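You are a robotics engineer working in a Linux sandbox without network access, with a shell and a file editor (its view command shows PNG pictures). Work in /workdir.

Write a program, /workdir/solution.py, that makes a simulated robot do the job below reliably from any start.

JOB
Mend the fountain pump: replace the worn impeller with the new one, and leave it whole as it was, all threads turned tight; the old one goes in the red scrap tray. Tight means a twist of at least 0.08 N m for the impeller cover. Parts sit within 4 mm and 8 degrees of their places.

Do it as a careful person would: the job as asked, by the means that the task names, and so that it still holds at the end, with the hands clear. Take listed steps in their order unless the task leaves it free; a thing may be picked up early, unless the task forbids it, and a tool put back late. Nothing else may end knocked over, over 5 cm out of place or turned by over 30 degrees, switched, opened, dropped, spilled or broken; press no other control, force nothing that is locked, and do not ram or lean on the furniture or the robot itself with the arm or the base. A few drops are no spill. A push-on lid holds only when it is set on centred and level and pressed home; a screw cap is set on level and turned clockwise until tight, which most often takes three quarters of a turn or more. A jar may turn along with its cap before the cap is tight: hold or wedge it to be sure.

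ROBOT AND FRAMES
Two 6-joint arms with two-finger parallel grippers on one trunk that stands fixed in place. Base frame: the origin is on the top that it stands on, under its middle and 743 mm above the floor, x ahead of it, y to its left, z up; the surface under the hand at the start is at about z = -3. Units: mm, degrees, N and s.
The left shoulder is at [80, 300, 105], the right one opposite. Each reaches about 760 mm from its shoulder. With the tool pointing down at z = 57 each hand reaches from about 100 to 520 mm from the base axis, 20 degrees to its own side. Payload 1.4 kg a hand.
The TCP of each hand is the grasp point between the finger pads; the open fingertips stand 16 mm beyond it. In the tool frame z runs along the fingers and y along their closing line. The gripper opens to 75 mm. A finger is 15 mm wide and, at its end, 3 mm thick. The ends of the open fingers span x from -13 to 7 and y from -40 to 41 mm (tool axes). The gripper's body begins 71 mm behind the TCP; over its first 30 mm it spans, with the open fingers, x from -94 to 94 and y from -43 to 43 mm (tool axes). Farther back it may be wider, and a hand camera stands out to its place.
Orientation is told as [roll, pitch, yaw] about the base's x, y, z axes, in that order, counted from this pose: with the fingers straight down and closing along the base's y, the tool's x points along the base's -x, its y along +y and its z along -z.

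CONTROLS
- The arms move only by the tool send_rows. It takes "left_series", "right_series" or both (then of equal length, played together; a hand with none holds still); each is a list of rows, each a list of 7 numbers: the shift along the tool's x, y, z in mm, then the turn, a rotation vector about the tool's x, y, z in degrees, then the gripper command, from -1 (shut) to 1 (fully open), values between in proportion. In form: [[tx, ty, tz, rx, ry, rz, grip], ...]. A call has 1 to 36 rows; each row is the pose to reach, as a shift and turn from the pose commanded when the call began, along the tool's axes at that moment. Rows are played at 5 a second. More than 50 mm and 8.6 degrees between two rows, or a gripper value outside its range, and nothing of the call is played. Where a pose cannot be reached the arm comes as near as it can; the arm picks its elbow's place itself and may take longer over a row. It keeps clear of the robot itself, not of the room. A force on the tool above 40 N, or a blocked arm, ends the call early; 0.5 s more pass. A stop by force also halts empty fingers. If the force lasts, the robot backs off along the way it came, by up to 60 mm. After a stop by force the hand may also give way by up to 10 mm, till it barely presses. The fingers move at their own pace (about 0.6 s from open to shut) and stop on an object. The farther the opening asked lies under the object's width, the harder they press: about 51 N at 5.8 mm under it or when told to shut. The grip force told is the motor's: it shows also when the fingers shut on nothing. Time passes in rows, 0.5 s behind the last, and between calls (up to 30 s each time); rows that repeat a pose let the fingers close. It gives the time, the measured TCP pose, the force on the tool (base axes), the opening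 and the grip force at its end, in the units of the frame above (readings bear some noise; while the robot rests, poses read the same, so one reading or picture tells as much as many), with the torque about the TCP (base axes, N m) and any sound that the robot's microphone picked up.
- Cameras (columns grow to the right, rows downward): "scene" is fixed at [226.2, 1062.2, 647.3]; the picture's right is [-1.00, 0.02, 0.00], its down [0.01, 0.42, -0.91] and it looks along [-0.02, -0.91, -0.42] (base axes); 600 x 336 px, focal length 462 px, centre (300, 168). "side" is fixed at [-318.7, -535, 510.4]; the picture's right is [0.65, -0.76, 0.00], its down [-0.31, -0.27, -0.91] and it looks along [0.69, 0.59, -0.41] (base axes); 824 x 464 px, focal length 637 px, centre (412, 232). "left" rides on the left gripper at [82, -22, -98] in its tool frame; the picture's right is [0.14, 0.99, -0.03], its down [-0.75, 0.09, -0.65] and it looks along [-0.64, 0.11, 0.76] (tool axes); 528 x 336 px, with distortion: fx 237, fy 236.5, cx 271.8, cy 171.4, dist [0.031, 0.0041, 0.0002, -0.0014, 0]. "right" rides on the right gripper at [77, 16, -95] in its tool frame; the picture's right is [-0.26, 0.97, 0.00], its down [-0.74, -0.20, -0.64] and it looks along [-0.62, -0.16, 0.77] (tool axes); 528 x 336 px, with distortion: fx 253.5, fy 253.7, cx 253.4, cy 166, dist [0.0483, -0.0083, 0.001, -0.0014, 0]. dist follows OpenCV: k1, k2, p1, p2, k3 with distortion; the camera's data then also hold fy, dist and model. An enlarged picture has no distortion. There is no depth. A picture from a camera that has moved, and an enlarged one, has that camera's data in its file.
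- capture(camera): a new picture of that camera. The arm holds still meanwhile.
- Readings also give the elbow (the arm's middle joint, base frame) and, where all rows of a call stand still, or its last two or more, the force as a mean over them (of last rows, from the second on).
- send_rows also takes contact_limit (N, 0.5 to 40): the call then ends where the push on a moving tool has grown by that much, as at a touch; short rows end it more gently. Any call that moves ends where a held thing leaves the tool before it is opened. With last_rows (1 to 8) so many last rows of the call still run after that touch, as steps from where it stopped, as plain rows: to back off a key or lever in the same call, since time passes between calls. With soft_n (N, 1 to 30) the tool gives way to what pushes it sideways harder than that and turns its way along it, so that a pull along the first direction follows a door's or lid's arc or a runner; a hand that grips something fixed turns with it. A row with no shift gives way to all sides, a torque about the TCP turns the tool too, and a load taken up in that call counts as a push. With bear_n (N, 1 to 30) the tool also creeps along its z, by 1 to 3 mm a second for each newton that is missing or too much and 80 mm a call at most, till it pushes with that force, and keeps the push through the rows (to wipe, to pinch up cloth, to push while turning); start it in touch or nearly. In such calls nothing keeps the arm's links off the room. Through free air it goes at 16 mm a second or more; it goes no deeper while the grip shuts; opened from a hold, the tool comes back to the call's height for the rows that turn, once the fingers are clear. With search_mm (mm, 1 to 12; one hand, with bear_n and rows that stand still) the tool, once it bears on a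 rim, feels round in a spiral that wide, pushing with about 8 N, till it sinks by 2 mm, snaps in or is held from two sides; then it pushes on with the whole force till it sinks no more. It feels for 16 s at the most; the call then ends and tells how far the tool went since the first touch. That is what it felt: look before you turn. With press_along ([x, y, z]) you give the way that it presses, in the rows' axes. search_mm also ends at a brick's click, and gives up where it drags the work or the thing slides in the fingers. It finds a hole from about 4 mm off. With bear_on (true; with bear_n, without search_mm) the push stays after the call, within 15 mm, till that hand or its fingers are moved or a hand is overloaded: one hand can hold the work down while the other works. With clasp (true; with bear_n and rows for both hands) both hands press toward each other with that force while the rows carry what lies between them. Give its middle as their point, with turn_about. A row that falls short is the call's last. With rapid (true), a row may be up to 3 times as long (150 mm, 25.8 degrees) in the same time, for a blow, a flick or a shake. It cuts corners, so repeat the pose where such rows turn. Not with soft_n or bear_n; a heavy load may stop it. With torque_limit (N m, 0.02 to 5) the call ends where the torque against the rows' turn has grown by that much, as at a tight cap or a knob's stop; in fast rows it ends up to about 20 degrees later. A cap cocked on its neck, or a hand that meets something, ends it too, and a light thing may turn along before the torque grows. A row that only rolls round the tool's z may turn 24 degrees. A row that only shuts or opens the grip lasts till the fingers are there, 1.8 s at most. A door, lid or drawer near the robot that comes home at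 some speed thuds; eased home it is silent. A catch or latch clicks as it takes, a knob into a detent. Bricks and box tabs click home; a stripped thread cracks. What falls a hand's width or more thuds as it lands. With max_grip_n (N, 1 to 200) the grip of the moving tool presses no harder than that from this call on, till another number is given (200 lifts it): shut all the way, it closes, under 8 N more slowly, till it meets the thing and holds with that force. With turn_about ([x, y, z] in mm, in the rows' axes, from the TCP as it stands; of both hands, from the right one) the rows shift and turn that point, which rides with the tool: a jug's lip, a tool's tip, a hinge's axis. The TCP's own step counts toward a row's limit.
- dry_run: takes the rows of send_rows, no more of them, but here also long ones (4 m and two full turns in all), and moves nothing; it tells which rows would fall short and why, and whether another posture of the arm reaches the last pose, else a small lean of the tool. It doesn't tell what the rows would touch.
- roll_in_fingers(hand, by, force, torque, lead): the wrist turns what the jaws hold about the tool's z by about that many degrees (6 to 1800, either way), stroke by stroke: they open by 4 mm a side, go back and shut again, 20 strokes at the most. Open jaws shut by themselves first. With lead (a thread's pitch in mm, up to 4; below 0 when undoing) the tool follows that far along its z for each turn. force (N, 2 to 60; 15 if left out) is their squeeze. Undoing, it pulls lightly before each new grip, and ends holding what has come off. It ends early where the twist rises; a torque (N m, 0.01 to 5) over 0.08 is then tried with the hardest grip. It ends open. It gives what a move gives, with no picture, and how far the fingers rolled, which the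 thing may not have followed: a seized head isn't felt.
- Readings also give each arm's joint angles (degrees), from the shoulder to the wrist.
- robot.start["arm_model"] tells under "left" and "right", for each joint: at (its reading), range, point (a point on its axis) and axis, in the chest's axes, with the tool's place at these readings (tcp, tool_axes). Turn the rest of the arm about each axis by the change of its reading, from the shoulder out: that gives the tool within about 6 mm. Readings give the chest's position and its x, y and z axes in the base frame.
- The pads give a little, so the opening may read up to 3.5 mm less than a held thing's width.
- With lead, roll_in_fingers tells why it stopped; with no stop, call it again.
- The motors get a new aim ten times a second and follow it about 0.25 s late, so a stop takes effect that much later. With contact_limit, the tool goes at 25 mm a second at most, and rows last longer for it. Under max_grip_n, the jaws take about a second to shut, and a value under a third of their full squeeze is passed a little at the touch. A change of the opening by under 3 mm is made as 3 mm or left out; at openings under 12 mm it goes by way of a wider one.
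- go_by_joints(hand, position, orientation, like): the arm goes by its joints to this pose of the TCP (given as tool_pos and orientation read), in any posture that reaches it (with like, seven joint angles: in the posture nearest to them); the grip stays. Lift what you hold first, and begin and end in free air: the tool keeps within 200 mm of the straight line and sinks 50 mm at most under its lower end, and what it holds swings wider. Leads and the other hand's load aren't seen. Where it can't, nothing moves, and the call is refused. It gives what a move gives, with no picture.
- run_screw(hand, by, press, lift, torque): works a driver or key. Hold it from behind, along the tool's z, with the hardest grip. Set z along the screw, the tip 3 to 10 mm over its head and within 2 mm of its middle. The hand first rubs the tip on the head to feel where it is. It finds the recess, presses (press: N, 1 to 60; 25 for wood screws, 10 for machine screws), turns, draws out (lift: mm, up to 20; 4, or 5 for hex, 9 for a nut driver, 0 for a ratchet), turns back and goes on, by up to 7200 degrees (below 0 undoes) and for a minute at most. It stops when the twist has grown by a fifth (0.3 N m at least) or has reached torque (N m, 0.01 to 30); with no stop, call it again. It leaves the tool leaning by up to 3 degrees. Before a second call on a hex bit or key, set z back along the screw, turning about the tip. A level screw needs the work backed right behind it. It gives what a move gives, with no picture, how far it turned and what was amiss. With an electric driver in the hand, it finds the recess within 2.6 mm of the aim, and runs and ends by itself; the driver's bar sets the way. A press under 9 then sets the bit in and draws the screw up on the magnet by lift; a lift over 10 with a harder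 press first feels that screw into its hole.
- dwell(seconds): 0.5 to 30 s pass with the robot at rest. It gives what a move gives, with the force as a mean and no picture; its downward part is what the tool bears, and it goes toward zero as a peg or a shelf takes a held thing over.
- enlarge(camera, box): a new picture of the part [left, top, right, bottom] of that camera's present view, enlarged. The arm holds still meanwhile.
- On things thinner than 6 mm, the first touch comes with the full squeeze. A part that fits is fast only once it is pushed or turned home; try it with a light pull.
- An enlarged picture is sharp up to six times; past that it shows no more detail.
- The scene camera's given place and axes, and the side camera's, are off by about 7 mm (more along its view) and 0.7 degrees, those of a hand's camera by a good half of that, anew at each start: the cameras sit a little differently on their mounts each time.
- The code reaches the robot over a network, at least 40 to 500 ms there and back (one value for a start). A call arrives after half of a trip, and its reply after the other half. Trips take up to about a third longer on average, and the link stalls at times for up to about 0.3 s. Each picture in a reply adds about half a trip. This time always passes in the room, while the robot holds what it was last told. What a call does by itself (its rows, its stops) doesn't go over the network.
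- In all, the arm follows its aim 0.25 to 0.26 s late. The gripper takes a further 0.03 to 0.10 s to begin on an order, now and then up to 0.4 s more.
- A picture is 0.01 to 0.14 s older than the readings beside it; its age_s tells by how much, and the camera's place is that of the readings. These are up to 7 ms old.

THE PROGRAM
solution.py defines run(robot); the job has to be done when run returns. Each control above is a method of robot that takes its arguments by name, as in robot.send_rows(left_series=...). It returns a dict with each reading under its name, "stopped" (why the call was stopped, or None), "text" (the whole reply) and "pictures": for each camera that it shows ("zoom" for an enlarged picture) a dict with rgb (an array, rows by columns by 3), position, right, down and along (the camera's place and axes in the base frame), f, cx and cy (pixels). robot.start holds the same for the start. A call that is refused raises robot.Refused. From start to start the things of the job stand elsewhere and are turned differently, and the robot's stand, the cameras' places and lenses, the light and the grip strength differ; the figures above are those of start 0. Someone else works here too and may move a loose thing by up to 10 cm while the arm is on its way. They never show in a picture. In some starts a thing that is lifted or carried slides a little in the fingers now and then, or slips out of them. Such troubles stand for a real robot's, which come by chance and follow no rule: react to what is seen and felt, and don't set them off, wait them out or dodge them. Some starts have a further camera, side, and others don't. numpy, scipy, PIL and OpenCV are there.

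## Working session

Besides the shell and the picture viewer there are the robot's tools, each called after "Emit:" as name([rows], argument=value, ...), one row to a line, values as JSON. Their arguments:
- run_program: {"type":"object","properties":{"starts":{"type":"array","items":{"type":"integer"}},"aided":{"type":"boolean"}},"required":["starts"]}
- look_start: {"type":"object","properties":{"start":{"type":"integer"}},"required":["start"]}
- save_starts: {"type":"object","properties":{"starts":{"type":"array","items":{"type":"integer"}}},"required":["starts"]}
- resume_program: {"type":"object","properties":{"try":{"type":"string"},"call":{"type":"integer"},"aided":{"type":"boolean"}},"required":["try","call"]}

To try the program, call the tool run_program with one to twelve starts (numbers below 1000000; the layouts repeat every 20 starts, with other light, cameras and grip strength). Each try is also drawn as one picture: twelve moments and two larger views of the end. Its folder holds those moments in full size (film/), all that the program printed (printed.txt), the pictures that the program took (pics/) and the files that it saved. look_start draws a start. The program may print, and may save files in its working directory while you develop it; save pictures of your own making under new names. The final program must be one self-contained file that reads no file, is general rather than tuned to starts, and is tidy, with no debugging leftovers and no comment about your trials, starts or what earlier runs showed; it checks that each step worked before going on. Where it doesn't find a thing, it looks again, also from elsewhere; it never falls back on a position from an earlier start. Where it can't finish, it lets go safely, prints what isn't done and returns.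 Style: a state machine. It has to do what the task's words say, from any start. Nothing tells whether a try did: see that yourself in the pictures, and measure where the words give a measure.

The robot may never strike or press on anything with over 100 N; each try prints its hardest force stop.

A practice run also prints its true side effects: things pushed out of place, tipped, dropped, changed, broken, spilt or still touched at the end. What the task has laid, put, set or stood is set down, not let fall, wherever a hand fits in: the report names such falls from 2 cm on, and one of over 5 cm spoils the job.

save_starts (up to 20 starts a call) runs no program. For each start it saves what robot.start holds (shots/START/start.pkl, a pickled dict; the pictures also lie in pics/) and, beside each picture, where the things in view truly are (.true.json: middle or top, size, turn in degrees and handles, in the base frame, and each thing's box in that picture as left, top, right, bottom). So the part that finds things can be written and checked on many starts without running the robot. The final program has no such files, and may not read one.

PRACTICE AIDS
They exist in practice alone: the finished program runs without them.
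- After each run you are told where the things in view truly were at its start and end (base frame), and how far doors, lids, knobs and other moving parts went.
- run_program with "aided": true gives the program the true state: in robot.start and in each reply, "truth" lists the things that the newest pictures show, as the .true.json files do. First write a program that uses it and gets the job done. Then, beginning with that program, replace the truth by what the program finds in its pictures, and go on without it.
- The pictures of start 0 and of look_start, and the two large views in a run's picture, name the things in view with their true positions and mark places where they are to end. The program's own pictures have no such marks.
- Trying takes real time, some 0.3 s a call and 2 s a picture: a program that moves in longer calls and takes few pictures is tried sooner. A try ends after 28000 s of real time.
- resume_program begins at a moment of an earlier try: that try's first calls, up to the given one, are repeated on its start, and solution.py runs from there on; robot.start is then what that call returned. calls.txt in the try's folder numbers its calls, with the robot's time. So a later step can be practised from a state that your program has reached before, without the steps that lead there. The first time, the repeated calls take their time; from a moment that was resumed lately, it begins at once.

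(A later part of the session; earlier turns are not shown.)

```bash
cd /workdir; cat src/g_bench.py; cat src/e_arm.py
```

```text
# ------------------------------------------------------------------- bench

class Bench:
    """What is known of the things on the table."""

    # The robot's mast and the feet of its arms, as drums (centre, radius, top).
    FIXTURES = [((0, 0), 58, 80), ((0, 0), 38, 135), ((-30, 0), 38, 220), ((-70, 0), 45, 400),
                *(((60, y), 55, 70) for y in (-370, -300, -230, 230, 300, 370))]

    def __init__(self):
        self.places = {}
        self.stack = [MOTOR, WELL, WORN, BUSH, COVER, CAGE]     # what shares the shaft's axis
        self.spins = {}     # how each part was turned on its seat
        self.failures = []  # where the part in question was thought to be when a step failed

    def seat(self, part):
        return Pose([*self.places[MOTOR].p[:2], DECK + part.seat], self.spins.get(part, np.eye(3)))

    def mouth(self, part):
        return self.seat(MOTOR).at([0, 0, part.mouth])

    def in_tray(self, point):
        return (abs(self.places[TRAY].inverse.at(point)) < (55, 40, 15)).all()

    def on_shaft(self, pose):
        return pose.upright and norm((pose.p - self.places[MOTOR].p)[:2]) < 7

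    def is_loose(self, part):
        return part not in (*self.stack, TRAY, LEAFLET)

    def note(self, part, pose):
        """Take a sighting of a part. One part of the pump tells where the others are."""
        self.places[part] = pose.levelled if pose.tilt < 3.5 else pose
        if part in self.stack:
            self.spins.setdefault(NEW if part is WORN else part, pose.levelled.R)
            for other in self.stack:
                R = self.places[other].R if other in self.places else np.eye(3)
                self.places[other] = Pose([*pose.p[:2], DECK + other.seat], R)

    def take(self, part):
        self.places.pop(part, None)
        if part in self.stack:
            self.stack.remove(part)

    def obstacles(self, skip=()):
        """Upright drums (centre, radius, top) that cover the things."""
        drums = list(self.FIXTURES)
        for part, pose in self.places.items():
            if part in skip:
                continue
            if part is LEAFLET:
                drums += [(pose.at([x + 50, y, 0])[:2], 60, min(1.75 * x + 55, part.height))
                          for x in range(0, 121, 40) for y in range(-165, 166, 55)]
                continue
            if part is MOTOR:
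                centres, radius = box_corners(range(-18, 91, 27), (-21, 21), [0]), 26
                drums.append((pose.at(NOZZLE)[:2], 15, pose.at(NOZZLE)[2]))
            elif part is TRAY:
                centres, radius = box_corners((-40, 0, 40), (-25, 25), [0]), 33
            else:
                centres, radius = np.outer([0.2, 0.8], part.height * UP), part.radius
            drums += [(centre[:2], radius, part.span(pose)[1]) for centre in pose.at(centres)]
        return drums

    def clearance(self, points, skip=(), floor=0):
        """The least gap between the points and the table or a thing on it."""
        centres, radii, tops = (np.array(column)[:, None] for column in zip(*self.obstacles(skip)))
        gaps = np.maximum(norm(points[:, :2] - centres) - radii, points[:, 2] - tops)
        return min(gaps.min(), points[:, 2].min() - floor)

    def screens(self, part):
        """The things that may hide a part."""
        return [(other.shape, pose) for other, pose in self.places.items()
                if other not in (part, WELL) and (other, part) != (TRAY, WORN)]

    def surfaces(self, part, fallen):
        """The tiles that a missing part may be on, surface by surface."""
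        if part in self.stack:
            near = norm((TILES - self.places[part].p)[:, :2]) < 140 if part in self.places else ...
            return [TILES[near] + (DECK + part.seat) * UP]
        if part is LEAFLET:
            return [TILES[(TILES[:, 0] > self.places[MOTOR].p[0]) & (abs(TILES[:, 1]) < 360)] + 2 * UP]
        if not fallen or part is BARE_COVER:
            return [TILES]
        deck = self.places[MOTOR].at(box_corners((-13, 37, 87), (-20, 20), [0]))
        if part is WORN:
            return [TILES, self.places[TRAY].at(box_corners((-25, 25), (-20, 20), [TRAY_FLOOR])), deck]
        return [TILES, deck]

    def rules_out(self, part, pose):
        """Whether a sighting of a loose part lies where another one is, or where it has been missed too often."""
        middle = pose.at([0, 0, part.height / 2])
        taken = any(norm(place.at([0, 0, other.height / 2]) - middle) < 0.7 * (part.radius + other.radius)
                    for other, place in self.places.items() if other.lying and other is not part)
        return self.is_loose(part) and (taken or self.failures_at(pose) > 3)

    def failures_at(self, pose):
        return sum(norm(point - pose.p) < 20 for point in self.failures)

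    def distrust(self, part):
        """Count a failure against the place where a part is thought to be."""
        if part in self.places:
            self.failures.append(self.places[part].p)
            if self.is_loose(part) and self.failures_at(self.places[part]) > 3:
                self.take(part)

    def free_spots(self, part, feet):
        """Places to set a part down that the arms which stand at the feet all reach; the best first."""
        spots = box_corners(range(150, 401 if LEAFLET in self.places else 301, 10), range(-400, 441, 10), [0])
        reaches = np.array([norm(spots - foot) for foot in feet])
        near, far = reaches.min(0), reaches.max(0)
        room = np.min([norm(spots[:, :2] - centre) - radius for centre, radius, _ in self.obstacles()], axis=0)
        cost = (norm(spots - self.places[MOTOR].p) / 10 + abs(far - 280) / 8 + np.maximum(far - 360, 0)
                + np.maximum(abs(spots) - (300, 380, 0), 0).sum(1) / 2 - np.minimum(room, 115))
        free = (near > 195) & (far < 430) & (room > part.radius + 22)
        return spots[free][np.argsort(cost[free])]


# -------------------------------------------------------------------- arms

class Setback(Exception):
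    """A step did not work."""


class Link:
    """The robot's controls and its newest readings."""

    def __init__(self, robot):
        self.robot, self.readings = robot, dict(robot.start)

    def call(self, control, **arguments):
        try:
            reply = getattr(self.robot, control)(**arguments)
        except self.robot.Refused as refusal:
            raise Setback(f"{control} was refused: {refusal}") from refusal
        self.readings.update(reply)
        dev_reply(control, arguments, reply)  #DEV
        return reply


class Chain:
    """The kinematics of an arm's six moving joints."""

    JOINTS = [0, 1, 3, 4, 5, 6]
    # Balls (x, y, z, radius) round the camera and the gripper, grown by the upper arm's half thickness.
    BALLS = np.array([(80, 20, -95, 48), (80, -20, -95, 48), (-30, 29, -78, 80), (-30, -29, -78, 80)])

    def __init__(self, model, chest):
        self.home, self.limits, pivots, axes = (
            np.array(model[key], float)[self.JOINTS] for key in ("at", "range", "point", "axis"))
        self.pivots, self.axes = pivots + chest, unit(axes)
        tool_axes = Rotation.from_matrix(np.transpose(model["tool_axes"])).as_matrix()
        self.tool = Pose(np.add(model["tcp"], chest), tool_axes)

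    def links(self, q):
        link, links = Pose(np.zeros(3)), []
        for pivot, axis, angle in zip(self.pivots, self.axes, q - self.home):
            rotation = turn(axis * angle)
            link = link @ Pose(pivot - rotation @ pivot, rotation)
            links.append(link)
        return links

    def forward(self, q):
        return self.links(q)[-1] @ self.tool

    def room(self, q):
        """The gap between the hand and its own upper arm and shoulder."""
        links = self.links(q)
        balls, shoulder = (links[-1] @ self.tool).at(self.BALLS[:, :3]), links[0].at(self.pivots[1])
        gaps = []
        for end, thicker in ((links[1].at(self.pivots[2]), 0), (self.pivots[0] * [1, 1, 0], 20)):
            limb = end - shoulder
            along = np.clip((balls - shoulder) @ limb / (limb @ limb), 0, 1)
            gaps.append(norm(balls - shoulder - np.outer(along, limb)) - self.BALLS[:, 3] - thicker)
        return np.min(gaps)

    def slopes(self, q, point=(0, 0, 0)):
        """The tool's pose, and the shift and turn of a point on it for a degree of each joint."""
        links = self.links(q)
        pose = links[-1] @ self.tool
        axes = np.array([link.R @ axis for link, axis in zip(links, self.axes)])
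        pivots = np.array([link.at(pivot) for link, pivot in zip(links, self.pivots)])
        return pose, np.c_[np.radians(np.cross(axes, pose.at(point) - pivots)), axes].T

    def solve(self, goal, near=None, margin=0.0):
        """Joint angles for a pose, or None if it is out of reach."""
        q = np.array(self.home if near is None else near)
        if near is None:
            bearing = heading(goal.p - self.pivots[0])
            q[0] = bearing * self.axes[0, 2]
            q[5] = wrap(heading(goal.R[:, 1]) - 90 - bearing) * self.axes[5, 2]
        for _ in range(30):
            pose, slopes = self.slopes(q)
            error = np.r_[goal.p - pose.p, turn_vector(goal.R @ pose.R.T)]
            if abs(error).max() < 1e-3:
                inside = (q > self.limits[:, 0] + margin) & (q < self.limits[:, 1] - margin)
                return q if inside.all() else None
            step = np.linalg.solve(slopes.T @ slopes + 1e-4 * np.eye(6), slopes.T @ error)
            q += step * min(1, 20 / abs(step).max())
        return None


class Arm:
    """Moves one arm in the work frame, which is upright and has z = 0 on the table."""

    FRICTION = np.array([0.3, 0.9, 0.75, 0.68, 0.65, 0.52])     # lag of each moving joint
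    STIFFNESS = np.array([1.4, 1.4, 1.4, 0.175, 0.175, 0.175])  # N m for a degree of lag
    WIDEST = 75

    def __init__(self, link, side):
        self.link, self.side = link, side
        self.chain = Chain(link.readings["arm_model"][side], np.array(link.readings["chest position"]))
        self.offsets = np.zeros(6)  # true joint angles less their readings
        self.shift = np.zeros(3)    # from the base frame to the work frame
        self.aim = self.read_joints()
        self.grip = 1.0

    def reading(self, name):
        return self.link.readings[f"{self.side}_{name}"]

    def read_pose(self):
        tilt = Rotation.from_euler("xyz", self.reading("orientation"), degrees=True)
        return Pose(self.reading("tool_pos"), tilt.as_matrix() @ FINGERS_DOWN)

    def read_joints(self):
        angles = np.array(self.reading("joint angles"), float)[Chain.JOINTS]
        finer = self.chain.solve(self.read_pose(), angles, margin=-20)
        return angles if finer is None else finer

    @property
    def joints(self):
        return self.read_joints() + self.offsets

    @property
    def pose(self):
        return self.forward(self.joints)

    @property
    def opening(self):
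        return self.reading("grip_width")

    @property
    def foot(self):
        return (self.chain.pivots[0] + self.shift) * [1, 1, 0]

    def forward(self, q):
        return self.chain.forward(q).shifted(self.shift)

    def solve(self, pose, near=None, margin=3.0):
        q = self.chain.solve(pose.shifted(-self.shift), near, margin=-20)
        if q is None or q[2] < 25 or self.chain.room(q - self.offsets) < 3 * margin:
            return None
        low, high = self.chain.limits.T + self.offsets
        return q if ((q > low + margin) & (q < high - margin)).all() else None

    def stance(self, point, lean, yaw=0):
        """The hand with its fingertips at a point, pointing outward by lean, then turned by yaw."""
        R = turn(UP * (heading(point - self.foot) + yaw)) @ turn([0, -lean, 0]) @ FINGERS_DOWN
        return Pose(point - R @ TIP, R)

    def send(self, aims, **options):
        """Play motor aims as rows. Returns the text of the replies."""
        poses = [self.chain.forward(self.aim)]
        for last, aim in zip([self.aim, *aims], aims):
            stride = poses[-1].inverse @ self.chain.forward(aim)
            count = 1 + int(max(norm(stride.p) / 42, norm(turn_vector(stride.R)) / 7.8))
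            poses += [self.chain.forward(q) for q in np.linspace(last, aim, count + 1)[1:]]
        text = ""
        for first in range(0, len(poses) - 1, 36):
            steps = [poses[first].inverse @ pose for pose in poses[first + 1:first + 37]]
            rows = [np.r_[step.p, turn_vector(step.R), self.grip].tolist() for step in steps]
            reply = self.link.call("send_rows", **{f"{self.side}_series": rows}, **options)
            if reply["stopped"]:
                self.aim = self.read_joints()
                raise Setback(f"the {self.side} arm was stopped: {reply['stopped']}")
            text += reply["text"]
        self.aim = np.array(aims[-1])
        return text

    def follow(self, path, force=(0, 0, 0), free=True):
        """Go along a path of joint angles, leading each joint by its friction, and ease off there.

        force is borne on the work on the way. Moves through free air also show
        how far the motors' aim has strayed from the one reckoned here.
        """
        start = last = self.joints
        lead, aims = np.zeros(6), []
        for q in path:
            moving = abs(q - last) > 0.04
            lead = np.where(moving, np.sign(q - last) * self.FRICTION, lead)
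            last = np.where(moving, q, last)
            torques = np.degrees(np.asarray(force) @ self.chain.slopes(q, TIP)[1][:3]) / 1000
            aims.append(q - self.offsets + lead + torques / self.STIFFNESS)
        if not free:
            return self.send(aims + aims[-1:])
        text = self.send(aims + 2 * aims[-1:] + [aims[-1] - lead])
        missed = self.joints - path[-1]
        self.aim += (abs(path[-1] - start) > 0.04) * (missed - 0.7 * np.clip(missed, -1.2, 1.2))
        dev_log("    missed", missed, level=2)  #DEV
        if "out of reach" in text and abs(missed).max() > 2:
            raise Setback(f"the {self.side} arm fell short of its aim")
        return text

    def ease(self):
        """Stop pushing: aim where the arm is."""
        self.send([self.read_joints()])

    def path(self, poses):
        path = [self.joints]
        for pose in poses:
            path.append(self.solve(pose, path[-1], margin=0.5))
            if path[-1] is None:
                raise Setback(f"the {self.side} hand cannot reach {pose.p.round()}")
        return path[1:]

    def line(self, goal, step=12.0, **options):
        start = self.pose
        twist = turn_vector(goal.R @ start.R.T)
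        count = 1 + int(max(norm(goal.p - start.p) / step, norm(twist) / 5))
        poses = [Pose(start.p + t * (goal.p - start.p), turn(t * twist) @ start.R)
                 for t in np.linspace(0, 1, count + 1)[1:]]
        return self.follow(self.path(poses), **options)

    def settle(self, point, target, across, height):
        """Bring a point of the hand onto a close target, by the shoulder and the smooth wrist."""
        for _ in range(8):
            q, used = self.joints, [1, 3, 4]
            slopes = self.chain.slopes(q, point)[1][:3, used]
            step = np.linalg.solve(slopes, target - self.forward(q).at(point))
            needed = abs(step) * norm(slopes.T) > (height, across, across)
            dev_log("   settle", target - self.forward(q).at(point), level=2)  #DEV
            if not needed.any():
                break
            q[used] += np.clip(step * needed, -4, 4)
            self.follow([q])

    def open(self, opening=WIDEST):
        self.grip = min(1.0, 2 * opening / self.WIDEST - 1)
        self.send([self.read_joints()] * 2)

    def shut(self, force):
        self.grip = -1.0
        self.send([self.aim] * 2, max_grip_n=force)
```

```bash
cd /workdir; cat runs/038_start200/printed.txt | cut -c1-200; grep -v "^~" runs/038_start200/log.txt | grep -n "STATE\|TROUBLE\|shut on\|TEXT" | cut -c1-170 | tail -90
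```

```text
pick_up_fallen: the impeller cover is no longer where it was
pick_up_fallen: the impeller cover is not in the fingers as it should be
put_aside: the impeller cover does not stand where it was set down
locate: the foam ring has come off the impeller cover
pick_up_fallen: the bare impeller cover is no longer where it was
pick_up_fallen: the fingers did not close on the bare impeller cover
locate: the bare impeller cover cannot be made out
locate: the bare impeller cover cannot be made out
pick_up_fallen: the bare impeller cover is no longer where it was
pick_up_fallen: the bare impeller cover is no longer where it was
pick_up_fallen: the fingers did not close on the bare impeller cover
pick_up_fallen: the fingers did not close on the bare impeller cover
shove_free: neither hand can get at the bare impeller cover
shove_free: neither hand can get at the bare impeller cover
shove_free: neither hand can get at the bare impeller cover
shove_free: neither hand can get at the bare impeller cover
Not done: take off the bare impeller cover, take off the shaft bush, scrap the worn impeller, fit the new impeller, fit the shaft bush, fit the bare impeller cover, fit the foam ring, fit the strainer
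1:  157 STATE recover impeller cover t 0 cpu 1
2:  160 STATE locate impeller cover t 294.1 cpu 1
34:  183 STATE pick_up_fallen impeller cover t 338.6 cpu 32
37:  187 TROUBLE Setback('the impeller cover is no longer where it was') pick_up_fallen:1779 seize:1339
38:  187 STATE recover impeller cover t 352.4 cpu 34
39:  189 STATE locate impeller cover t 355.8 cpu 34
41:  191 STATE pick_up_fallen impeller cover t 362.8 cpu 39
46:  201   shut on impeller cover 47.7 hand moved [ 0.1  0.  -0. ]
54:  205 TROUBLE Setback('the impeller cover is not in the fingers as it should be') pick_up_fallen:1780 lift:1374 check_hold:1192
55:  205 STATE recover impeller cover t 387.5 cpu 45
56:  207 STATE put_aside impeller cover t 392.7 cpu 45
68:  224 TROUBLE Setback('the impeller cover does not stand where it was set down') put_aside:1818
69:  224 STATE recover impeller cover t 420.8 cpu 52
70:  226 STATE locate impeller cover t 424.4 cpu 52
268:  345 TROUBLE Setback('the foam ring has come off the impeller cover') locate:1759 find:1687 search:1654 check_foam:1671
269:  345 STATE recover bare impeller cover t 707.4 cpu 230
270:  347 STATE locate bare impeller cover t 714.8 cpu 230
337:  387 STATE pick_up_fallen bare impeller cover t 813.3 cpu 309
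340:  391 TROUBLE Setback('the bare impeller cover is no longer where it was') pick_up_fallen:1779 seize:1339
341:  391 STATE recover bare impeller cover t 821.8 cpu 311
342:  393 STATE locate bare impeller cover t 825.6 cpu 311
346:  397 STATE pick_up_fallen bare impeller cover t 831.9 cpu 316
351:  418   shut on bare impeller cover 0.0 hand moved [ 1.7   0.59 -0.76]
352:  418 TROUBLE Setback('the fingers did not close on the bare impeller cover') pick_up_fallen:1779 seize:1344 close_on:1352
353:  418 STATE recover bare impeller cover t 869.4 cpu 319
354:  421 STATE locate bare impeller cover t 872.0 cpu 319
488:  502 TROUBLE Setback('the bare impeller cover cannot be made out') locate:1759 find:1688
489:  502 STATE recover bare impeller cover t 1031.2 cpu 444
490:  505 STATE locate bare impeller cover t 1054.9 cpu 444
696:  639 TROUBLE Setback('the bare impeller cover cannot be made out') locate:1759 find:1688
697:  639 STATE recover bare impeller cover t 1350.4 cpu 655
698:  641 STATE locate bare impeller cover t 1373.8 cpu 655
768:  685 STATE pick_up_fallen bare impeller cover t 1472.3 cpu 724
771:  689 TROUBLE Setback('the bare impeller cover is no longer where it was') pick_up_fallen:1779 seize:1339
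772:  689 STATE recover bare impeller cover t 1480.7 cpu 725
773:  691 STATE locate bare impeller cover t 1483.5 cpu 725
776:  694 STATE pick_up_fallen bare impeller cover t 1490.0 cpu 728
781:  707 TROUBLE Setback('the bare impeller cover is no longer where it was') pick_up_fallen:1779 seize:1339
782:  707 STATE recover bare impeller cover t 1512.0 cpu 731
783:  709 STATE locate bare impeller cover t 1515.0 cpu 731
786:  713 STATE pick_up_fallen bare impeller cover t 1525.1 cpu 735
791:  726   shut on bare impeller cover 0.0 hand moved [ 0.6  -0.1  -1.14]
792:  726 TROUBLE Setback('the fingers did not close on the bare impeller cover') pick_up_fallen:1779 seize:1344 close_on:1352
793:  726 STATE recover bare impeller cover t 1551.5 cpu 737
794:  729 STATE locate bare impeller cover t 1554.1 cpu 737
798:  733 STATE pick_up_fallen bare impeller cover t 1559.9 cpu 742
803:  757   shut on bare impeller cover 0.0 hand moved [-0.  -0.2 -0. ]
804:  757 TROUBLE Setback('the fingers did not close on the bare impeller cover') pick_up_fallen:1779 seize:1344 close_on:1352
805:  757 STATE recover bare impeller cover t 1600.4 cpu 744
806:  760 STATE locate bare impeller cover t 1603.1 cpu 744
944:  843 STATE shove_free bare impeller cover t 1795.9 cpu 883
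945:  843 TROUBLE Setback('neither hand can get at the bare impeller cover') shove_free:1774
946:  843 STATE recover bare impeller cover t 1795.9 cpu 883
947:  846 STATE locate bare impeller cover t 1803.0 cpu 883
948:  846 STATE shove_free bare impeller cover t 1803.0 cpu 884
949:  846 TROUBLE Setback('neither hand can get at the bare impeller cover') shove_free:1774
950:  846 STATE recover bare impeller cover t 1803.0 cpu 884
951:  848 STATE locate bare impeller cover t 1805.7 cpu 884
952:  848 STATE shove_free bare impeller cover t 1805.7 cpu 885
953:  848 TROUBLE Setback('neither hand can get at the bare impeller cover') shove_free:1774
954:  848 STATE recover bare impeller cover t 1805.7 cpu 885
955:  850 STATE locate bare impeller cover t 1808.4 cpu 885
956:  850 STATE shove_free bare impeller cover t 1808.4 cpu 886
957:  850 TROUBLE Setback('neither hand can get at the bare impeller cover') shove_free:1774
958:  850 STATE finish bare impeller cover t 1808.4 cpu 886
```

```bash
cd /workdir; grep "fit " runs/038_start200/log.txt | awk '$5>0.4' | cut -c1-150 | head -70; cat src/c_parts.py
```

```text
  179    fit f179_29_cover q 0.46 at [187.9  121.94  60.94] d [ 1.3  -1.26  0.94] tilt [-0.98 -0.58]
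  182    fit f182_30_cover q 0.43 at [193.75 132.75  61.2 ] d [ 5.85 10.81  0.26] tilt [-0.48  0.22]
  183    fit f183_31_cover q 0.57 at [193.3  132.59  58.75] d [ 5.4  10.65 -2.19] tilt [-1.55  1.47]
  191    fit f191_34_cover q 0.53 at [194.28 132.24  59.33] d [ 0.98 -0.35  0.58] tilt [-2.46  2.38]
  273    fit f273_131_cover q 0.41 at [188.09 133.29  59.69] d [-0.03  0.06 -0.07] tilt [-0.38  0.48]
  299    fit f299_155_cover q 0.41 at [192.5  132.08  60.04] d [-0.2   1.63  0.04] tilt [0.03 0.85]
  344    fit f344_246_foam q 0.49 at [556.01 234.89   2.07] d [-1.2   0.75  2.07] tilt [-0.43 -0.81]
  345    fit f345_249_foam q 0.41 at [533.38 233.77  23.44] d [1.29 3.41 1.04] tilt [57.12  2.32]
  362    fit f362_266_bare q 0.48 at [273.83  76.86  24.2 ] d [-2.27  2.12 -0.3 ] tilt [-39.77 -41.15]
  364    fit f364_277_bare q 0.45 at [191.42 -65.75  24.79] d [ 0.64 -3.38  0.29] tilt [55.94 12.39]
  365    fit f365_280_bare q 0.44 at [275.58  75.46  24.19] d [ 1.75 -1.41 -0.01] tilt [-40.43 -40.54]
  374    fit f374_300_bare q 0.42 at [302.86 123.05  24.96] d [-2.48  9.48  0.3 ] tilt [ 0.66 56.67]
  382    fit f382_303_bare q 0.46 at [546.02 292.78  24.79] d [0.92 1.74 0.29] tilt [  0.35 -57.27]
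  382    fit f382_304_bare q 0.47 at [539.02 281.13  24.59] d [5.63 3.21 0.09] tilt [ -0.87 -57.28]
  382    fit f382_305_bare q 0.56 at [561.17 244.99  24.74] d [8.52 5.86 0.24] tilt [ 0.89 57.28]
  383    fit f383_306_bare q 0.43 at [259.32 318.6   56.99] d [ 0.02 -0.97 -1.01] tilt [ 0.58 -0.78]
  384    fit f384_312_bare q 0.57 at [437.63 256.38  23.24] d [ 6.42 -0.21 -1.26] tilt [-0.26 57.27]
  384    fit f384_313_bare q 0.61 at [440.84 292.09  26.95] d [-2.99 -4.6   2.45] tilt [  0.37 -57.27]
  384    fit f384_315_bare q 0.57 at [437.68 256.38  23.16] d [ 9.28 -0.85 -1.34] tilt [-0.25 57.27]
  386    fit f386_316_bare q 0.57 at [455.6 295.1  26.6] d [14.76  3.01 -0.34] tilt [  7.33 -56.56]
  396    fit f396_321_bare q 0.46 at [466.88 303.39  26.66] d [11.28  8.28  0.05] tilt [ -2.09 -57.05]
  438    fit f438_339_bare q 0.41 at [292.54 146.17  24.03] d [ 1.34  2.09 -0.47] tilt [ 42.33 -38.58]
  440    fit f440_348_bare q 0.53 at [275.06  76.16  24.77] d [ 0.59 -1.6   0.27] tilt [-40.66 -40.32]
  440    fit f440_351_bare q 0.53 at [275.36  75.83  24.21] d [-6.36  8.35 -0.29] tilt [-40.68 -40.31]
  442    fit f442_358_bare q 0.42 at [275.31  75.91  24.75] d [ 0.25 -0.25 -0.02] tilt [-40.69 -40.29]
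  450    fit f450_375_bare q 0.43 at [189.67   6.23  24.55] d [-0.41 -1.63  0.05] tilt [56.24  1.58]
  451    fit f451_378_bare q 0.74 at [188.68   1.42  24.53] d [-0.99 -4.81 -0.01] tilt [55.89 -0.32]
  470    fit f470_394_bare q 0.57 at [276.49  74.97  24.48] d [ 1.46 -0.66 -0.02] tilt [-40.53 -40.46]
  491    fit f491_429_bare q 0.46 at [276.09  74.93  24.7 ] d [-0.21  0.76  0.2 ] tilt [-40.48 -40.51]
  493    fit f493_439_bare q 0.44 at [274.29  76.6   24.68] d [-1.8   1.66 -0.02] tilt [-40.17 -40.79]
  501    fit f501_456_bare q 0.42 at [188.16   1.69  24.  ] d [ 2.87 -1.34 -0.5 ] tilt [56.56 -0.65]
  502    fit f502_459_bare q 0.75 at [189.54 -13.93  23.96] d [  1.38 -15.61  -0.04] tilt [55.86 -0.42]
  522    fit f522_478_bare q 0.41 at [303.88 119.43  25.38] d [ 0.82 -0.23  0.88] tilt [-1.71 56.84]
  524    fit f524_485_bare q 0.45 at [307.41 258.21  25.58] d [4.05 2.2  1.08] tilt [-53.62  20.15]
  524    fit f524_487_bare q 0.44 at [307.75 259.01  25.37] d [ 0.04 -4.03  0.87] tilt [-53.66  20.05]
  525    fit f525_489_bare q 0.43 at [307.19 257.52  26.26] d [-0.22 -0.69  0.68] tilt [-53.62  20.13]
  534    fit f534_496_bare q 0.48 at [274.75  75.76  24.38] d [-1.95  2.04 -0.12] tilt [-40.74 -40.25]
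  537    fit f537_508_bare q 0.41 at [274.81  75.63  24.3 ] d [ 0.06 -0.14 -0.07] tilt [-40.78 -40.21]
  547    fit f547_521_bare q 0.5 at [ 216.19 -343.76   24.34] d [-1.5  -0.1  -0.16] tilt [14.93 55.31]
  548    fit f548_525_bare q 0.51 at [ 217.41 -344.03   24.3 ] d [ 1.22 -0.27 -0.04] tilt [14.9  55.31]
  556    fit f556_532_bare q 0.47 at [180.98 106.62  25.17] d [-1.38 -2.22  0.67] tilt [20.81 53.38]
  556    fit f556_533_bare q 0.46 at [181.15 107.14  24.71] d [-1.64 -3.59  0.21] tilt [20.92 53.34]
  558    fit f558_540_bare q 0.41 at [181.8  108.84  24.94] d [ 0.83  2.22 -0.23] tilt [20.59 53.26]
  566    fit f566_544_bare q 0.82 at [500.08 298.22  24.74] d [1.97 2.49 0.24] tilt [ -1.06 -57.05]
  566    fit f566_545_bare q 0.81 at [500.47 298.23  24.48] d [-0.45  5.25 -0.02] tilt [ -1.09 -57.05]
  566    fit f566_546_bare q 0.41 at [480.82 273.94  25.66] d [10.12 -0.69  1.16] tilt [57.28 -1.28]
  587    fit f587_570_bare q 0.5 at [275.88  75.37  24.27] d [-0.86 -0.51 -0.23] tilt [-40.69 -40.29]
  589    fit f589_580_bare q 0.43 at [274.98  76.43  24.14] d [-0.9   1.06 -0.13] tilt [-40.72 -40.26]
  597    fit f597_599_bare q 0.43 at [321.41 295.32  24.87] d [2.78 0.02 0.37] tilt [-53.84  19.61]
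  607    fit f607_610_bare q 0.82 at [500.38 298.33  24.45] d [-0.6   1.88 -0.05] tilt [ -0.96 -57.05]
  607    fit f607_611_bare q 0.42 at [484.2  274.11  23.87] d [-6.12 -1.25 -0.63] tilt [57.28 -1.05]
  607    fit f607_612_bare q 0.82 at [499.22 298.28  25.22] d [5.83 0.39 0.72] tilt [ -0.97 -57.05]
  607    fit f607_614_bare q 0.43 at [480.71 274.02  25.84] d [10.59 -8.34  1.34] tilt [57.28 -1.32]
  628    fit f628_634_bare q 0.46 at [279.51  72.29  24.55] d [ 3.1  -4.16  0.05] tilt [-40.91 -40.08]
  630    fit f630_644_bare q 0.42 at [276.19  75.42  24.48] d [-3.32  3.12 -0.07] tilt [-40.5  -40.48]
  638    fit f638_661_bare q 0.51 at [186.46  -1.75  24.19] d [-6.46 -2.46 -0.31] tilt [56.16 -1.29]
  639    fit f639_664_bare q 0.73 at [188.77   5.26  24.2 ] d [2.31 7.01 0.01] tilt [55.8  -0.27]
  661    fit f661_684_bare q 0.53 at [274.13  76.27  24.59] d [-1.89  1.67  0.09] tilt [-40.14 -40.81]
  663    fit f663_694_bare q 0.44 at [275.06  75.73  24.61] d [ 0.93 -0.54  0.02] tilt [-40.71 -40.27]
  671    fit f671_711_bare q 0.43 at [302.93 120.05  26.22] d [-0.39  2.58  1.72] tilt [ 0.25 56.64]
  672    fit f672_713_bare q 0.6 at [325.16 302.32  26.11] d [6.14 9.27 1.61] tilt [-53.76  19.81]
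  672    fit f672_714_bare q 0.41 at [321.82 293.14  25.  ] d [3.33 2.83 0.5 ] tilt [-53.77  19.78]
  672    fit f672_716_bare q 0.43 at [293.24 286.34  25.04] d [ 0.17 -4.63  0.54] tilt [20.21 53.61]
  673    fit f673_717_bare q 0.41 at [303.65 120.75  26.22] d [ 0.72  0.69 -0.  ] tilt [ 0.78 56.55]
  682    fit f682_727_bare q 0.82 at [499.04 298.65  25.57] d [8.51 2.2  1.07] tilt [ -0.95 -57.05]
  682    fit f682_728_bare q 0.41 at [489.04 274.38  24.18] d [-1.26 -0.99 -0.32] tilt [57.28 -1.06]
  682    fit f682_729_bare q 0.82 at [501.1  298.75  24.2 ] d [-2.69  5.03 -0.3 ] tilt [ -0.96 -57.05]
  684    fit f684_732_bare q 0.51 at [508.94 305.46  25.24] d [ 9.9   6.8  -0.33] tilt [ -8.2 -56.7]
  685    fit f685_733_bare q 0.6 at [507.08 259.32  25.52] d [ 6.44 11.26  0.28] tilt [10.92 56.24]
  689    fit f689_735_bare q 0.41 at [520.15 267.44  25.41] d [13.08  8.12 -0.1 ] tilt [-0.91 56.84]
# ------------------------------------------------------------------- parts

DECK = 66           # height of the pump's top over the table
SHAFT_TOP = 27      # height of the shaft's point over the deck
LEAD = 3            # pitch of the cover's thread
TRAY_FLOOR = 4      # height of the tray's floor over the table
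NOZZLE = np.array([87, 0, 29.7])    # top of the outlet, in the pump's frame
TIP = np.array([1.0, 0.0, 16.0])    # between the fingertips, in the tool's frame


def finger_edges(opening):
    lines, blocks = [], []
    for side in (1, -1):
        a, b, c, d, e, f, g, h = [(x, side * (opening / 2 + y), z) for x, y, z in (
            (6.5, 0, 16), (-4.5, 0, 16), (6.5, 3.2, 15), (6.5, 6.5, -6),
            (-23.3, 0, -6), (6.5, 0, -6), (-23.3, 6.5, -6), (-4.5, 3.2, 15))]
        lines += [(a, b), (b, e), (c, d), (a, c)]
        blocks.append([a, b, c, d, e, f, g, h])
    return Shape(30, lines=lines, blocks=blocks)


def finger_corners(opening):
    return [np.array([(x, side * (opening / 2 + y), z)
                      for z, back, thick in ((16, -4.5, 3), (-6, -24, 7), (-52, -94, 18), (-70, -94, 22))
                      for x in (6.5, back) for y in (0, thick)]) for side in (1, -1)]


def impeller_shape():
    """Its last 24 edges are those of the six vanes, four to a vane."""
    lines, blocks = [], []
    for angle in range(0, 360, 60):
        vane = Pose(np.zeros(3), turn(UP * angle))
        for y in (0.96, -0.96):
            lines += [vane.at([(5, y, 50), (16.5, y, 50)]), vane.at([(16.5, y, 38), (16.5, y, 50)])]
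        blocks.append(vane.at(box_corners((0, 16.5), (-0.96, 0.96), (38, 50))))
    return Shape(33, rings=[(10.56, 0), (16.55, 35.5), (16.55, 38), (1.95, 50)],
                 drums=[(10.56, 0, 31), (16.55, 35.5, 38)], lines=lines, blocks=blocks, period=60)


def level_edges(x0, x1, y, z, corner=8):
    """The straight parts of a level rectangle with round corners."""
    return ([((x0 + corner, side, z), (x1 - corner, side, z)) for side in (y, -y)]
            + [((x, corner - y, z), (x, y - corner, z)) for x in (x0, x1)])


def motor_shape():
    """Its origin is where the shaft leaves the deck; x points to the nozzle."""
    nozzle = [NOZZLE + 14.5 * turn(UP * angle)[0] for angle in range(0, 361, 30)]
    posts = [((x, y, -55), (x, y, -7)) for x in (-36.8, 108.8) for y in (-39.7, 39.7)]
    return Shape(110, lines=level_edges(-38.3, 110.3, 41, -2.7) + level_edges(-38.3, 110.3, 41, -59.6)
                 + posts + list(zip(nozzle, nozzle[1:])),
                 blocks=[box_corners((-36.8, 108.8), (-39.7, 39.7), (-59.6, -2.7)),
                         [point - depth * UP for point in nozzle for depth in (0.5, 18)]], period=360)


def tray_shape():
    return Shape(110, lines=level_edges(-65, 65, 50, 28) + level_edges(-62.3, 62.3, 47.3, 28)
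                 + level_edges(-65, 65, 50, 1), blocks=[box_corners((-65, 65), (-50, 50), (0, 28))],
                 paint=("red", (50, 28, 28)), period=180)


def leaflet_shape():
    """The sheet's border and its printed frames. Its origin is the middle of its lower edge; it leans back along x."""
    sheet = Pose(np.zeros(3), turn([0, 30, 0]))
    lines = [[(0, y, 7), (0, y, 272)] for y in (-210, -102.5, 0, 102.5, 210)]
    lines += [[(0, -205, z), (0, 205, z)] for z in (1, 7, 139, 272)]
    return Shape(50, lines=sheet.at(lines), blocks=[sheet.at(box_corners((0, 3), (-210, 210), (0, 300)))])


@dataclass(eq=False)
class Part:
    name: str
    shape: Shape
    radius: float
    height: float
    spins: range = range(1)     # turns about its axis in which it is looked for
    hold: float = 0     # height of the fingertips over its foot
    waist: float = 0    # where along its axis it is gripped when it has fallen over
    lying: float = 0    # its tilt when it lies on its side
    squeeze: float = 0  # grip force, N
    squash: float = 0   # how far it may give in that grip
    seat: float = 0     # height of its foot over the deck when it is fitted
    mouth: float = 0    # height over the deck at which its foot first meets the pump
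    push: float = 0     # force that takes it home, N

    @cached_property
    def hull(self):
        return np.array([self.radius * turn(UP * angle)[0] + z * UP
                         for angle in range(0, 360, 45) for z in (0, self.height)])

    @property
    def reversible(self):
        """Whether it is a plain ring, which is the same from both ends."""
        return self.height < 2 * self.radius

    def span(self, pose):
        """The heights of its lowest and highest points."""
        heights = [pose.at([0, 0, z])[2] + side * radius * norm(pose.axis[:2])
                   for radius, z in (*self.shape.rings, (0, 0), (0, self.height)) for side in (1, -1)]
        return min(heights), max(heights)

    def footing(self, pose):
        """The point under its waist on the level surface that it would rest on."""
        return np.r_[pose.at([0, 0, self.waist])[:2], self.span(pose)[0]]

    def resting(self, tilt, bearing):
        """Its pose with its footing at the origin and its top tipped toward a bearing."""
        R = turn(UP * bearing) @ turn([0, tilt, 0])
        return Pose(-self.footing(Pose(np.zeros(3), R)), R)

    def attitudes(self, fallen):
        """The ways in which it may stand and, if it may have fallen, those in which it may lie."""
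        standing = [self.resting(0, spin) for spin in self.spins]
        lying = [self.resting(self.lying, bearing) for bearing in range(0, 360, 15)]
        lying += [self.resting(180, spin) for spin in self.spins if not self.reversible]
        return [standing, lying] if fallen else [standing]


CAGE = Part("strainer cage",
            Shape(58, rings=[(29, z) for z in (0, 11.9, 29.8, 36.9, 63.3, 66.8)],
                  drums=[(29, 0, 66.8)], paint=("green", (29, 0, 66.8))),
            radius=29, height=69, hold=37, waist=40, lying=90, squeeze=35, mouth=60, push=30)
COVER = Part("impeller cover",
             Shape(49, rings=[(24.5, 0), (24.5, 32.8), (22.4, 35.8), (22.4, 59.8), (13.7, 59.8)],
                   drums=[(24.5, 0, 32.8), (22.4, 35.8, 59.8)], paint=("blue", (22.4, 35.8, 59.8))),
             radius=24.5, height=60, hold=9, waist=19, lying=90, squeeze=30, mouth=29, push=5)
BARE_COVER = replace(COVER, name="bare impeller cover", height=58,
                     shape=Shape(49, rings=[(24.5, 0), (23.7, 35.8), (10.75, 35.8), (6.2, 58)],
                                 drums=[(24.5, 0, 35), (10.75, 35.8, 57.5)]))
COVERS = COVER, BARE_COVER
FOAM = Part("foam ring",
            Shape(45, rings=[(22.4, 0), (22.4, 24), (13.7, 24)], drums=[(22.4, 0, 24)], paint=("blue", (22.4, 0, 24))),
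            radius=22.4, height=24, hold=7, waist=12, lying=90, squeeze=3, squash=9, seat=35.8, mouth=57, push=5)
BUSH = Part("shaft bush",
            Shape(16, rings=[(8, 0), (8, 13), (3.5, 13)], drums=[(8, 0, 13)], paint=("red", (8, 0, 13))),
            radius=8, height=13, hold=4.5, waist=7.5, lying=90, squeeze=25, seat=16, mouth=SHAFT_TOP, push=8)
WORN = Part("worn impeller", impeller_shape(), radius=16.5, height=50, spins=range(0, 60, 15),
            hold=40.5, waist=37, lying=81, squeeze=35, seat=-34, mouth=SHAFT_TOP, push=10)
NEW = replace(WORN, name="new impeller", shape=impeller_shape())
WELL = Part("shaft", Shape(41, rings=[(20.56, 0), (20.56, 3), (18.1, 3), (11.4, -1)], drums=[(1.54, 0, 25.5)]),
            radius=20.5, height=SHAFT_TOP)
MOTOR = Part("pump", motor_shape(), radius=110, height=0)
TRAY = Part("scrap tray", tray_shape(), radius=80, height=28, spins=range(0, 180, 15))
LEAFLET = Part("leaflet", leaflet_shape(), radius=210, height=262, spins=range(-27, 28, 3))
PATCH = Part("table", Shape(80, rings=[(radius, 0) for radius in range(4, 41, 6)]), radius=40, height=0)
for _p in (CAGE, COVER, BUSH, WORN, NEW, WELL, MOTOR, TRAY, LEAFLET, FOAM, BARE_COVER): _p.shape.name = _p.name.split()[0 if _p in (WORN, NEW, FOAM, BARE_COVER) else -1]  #DEV
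```

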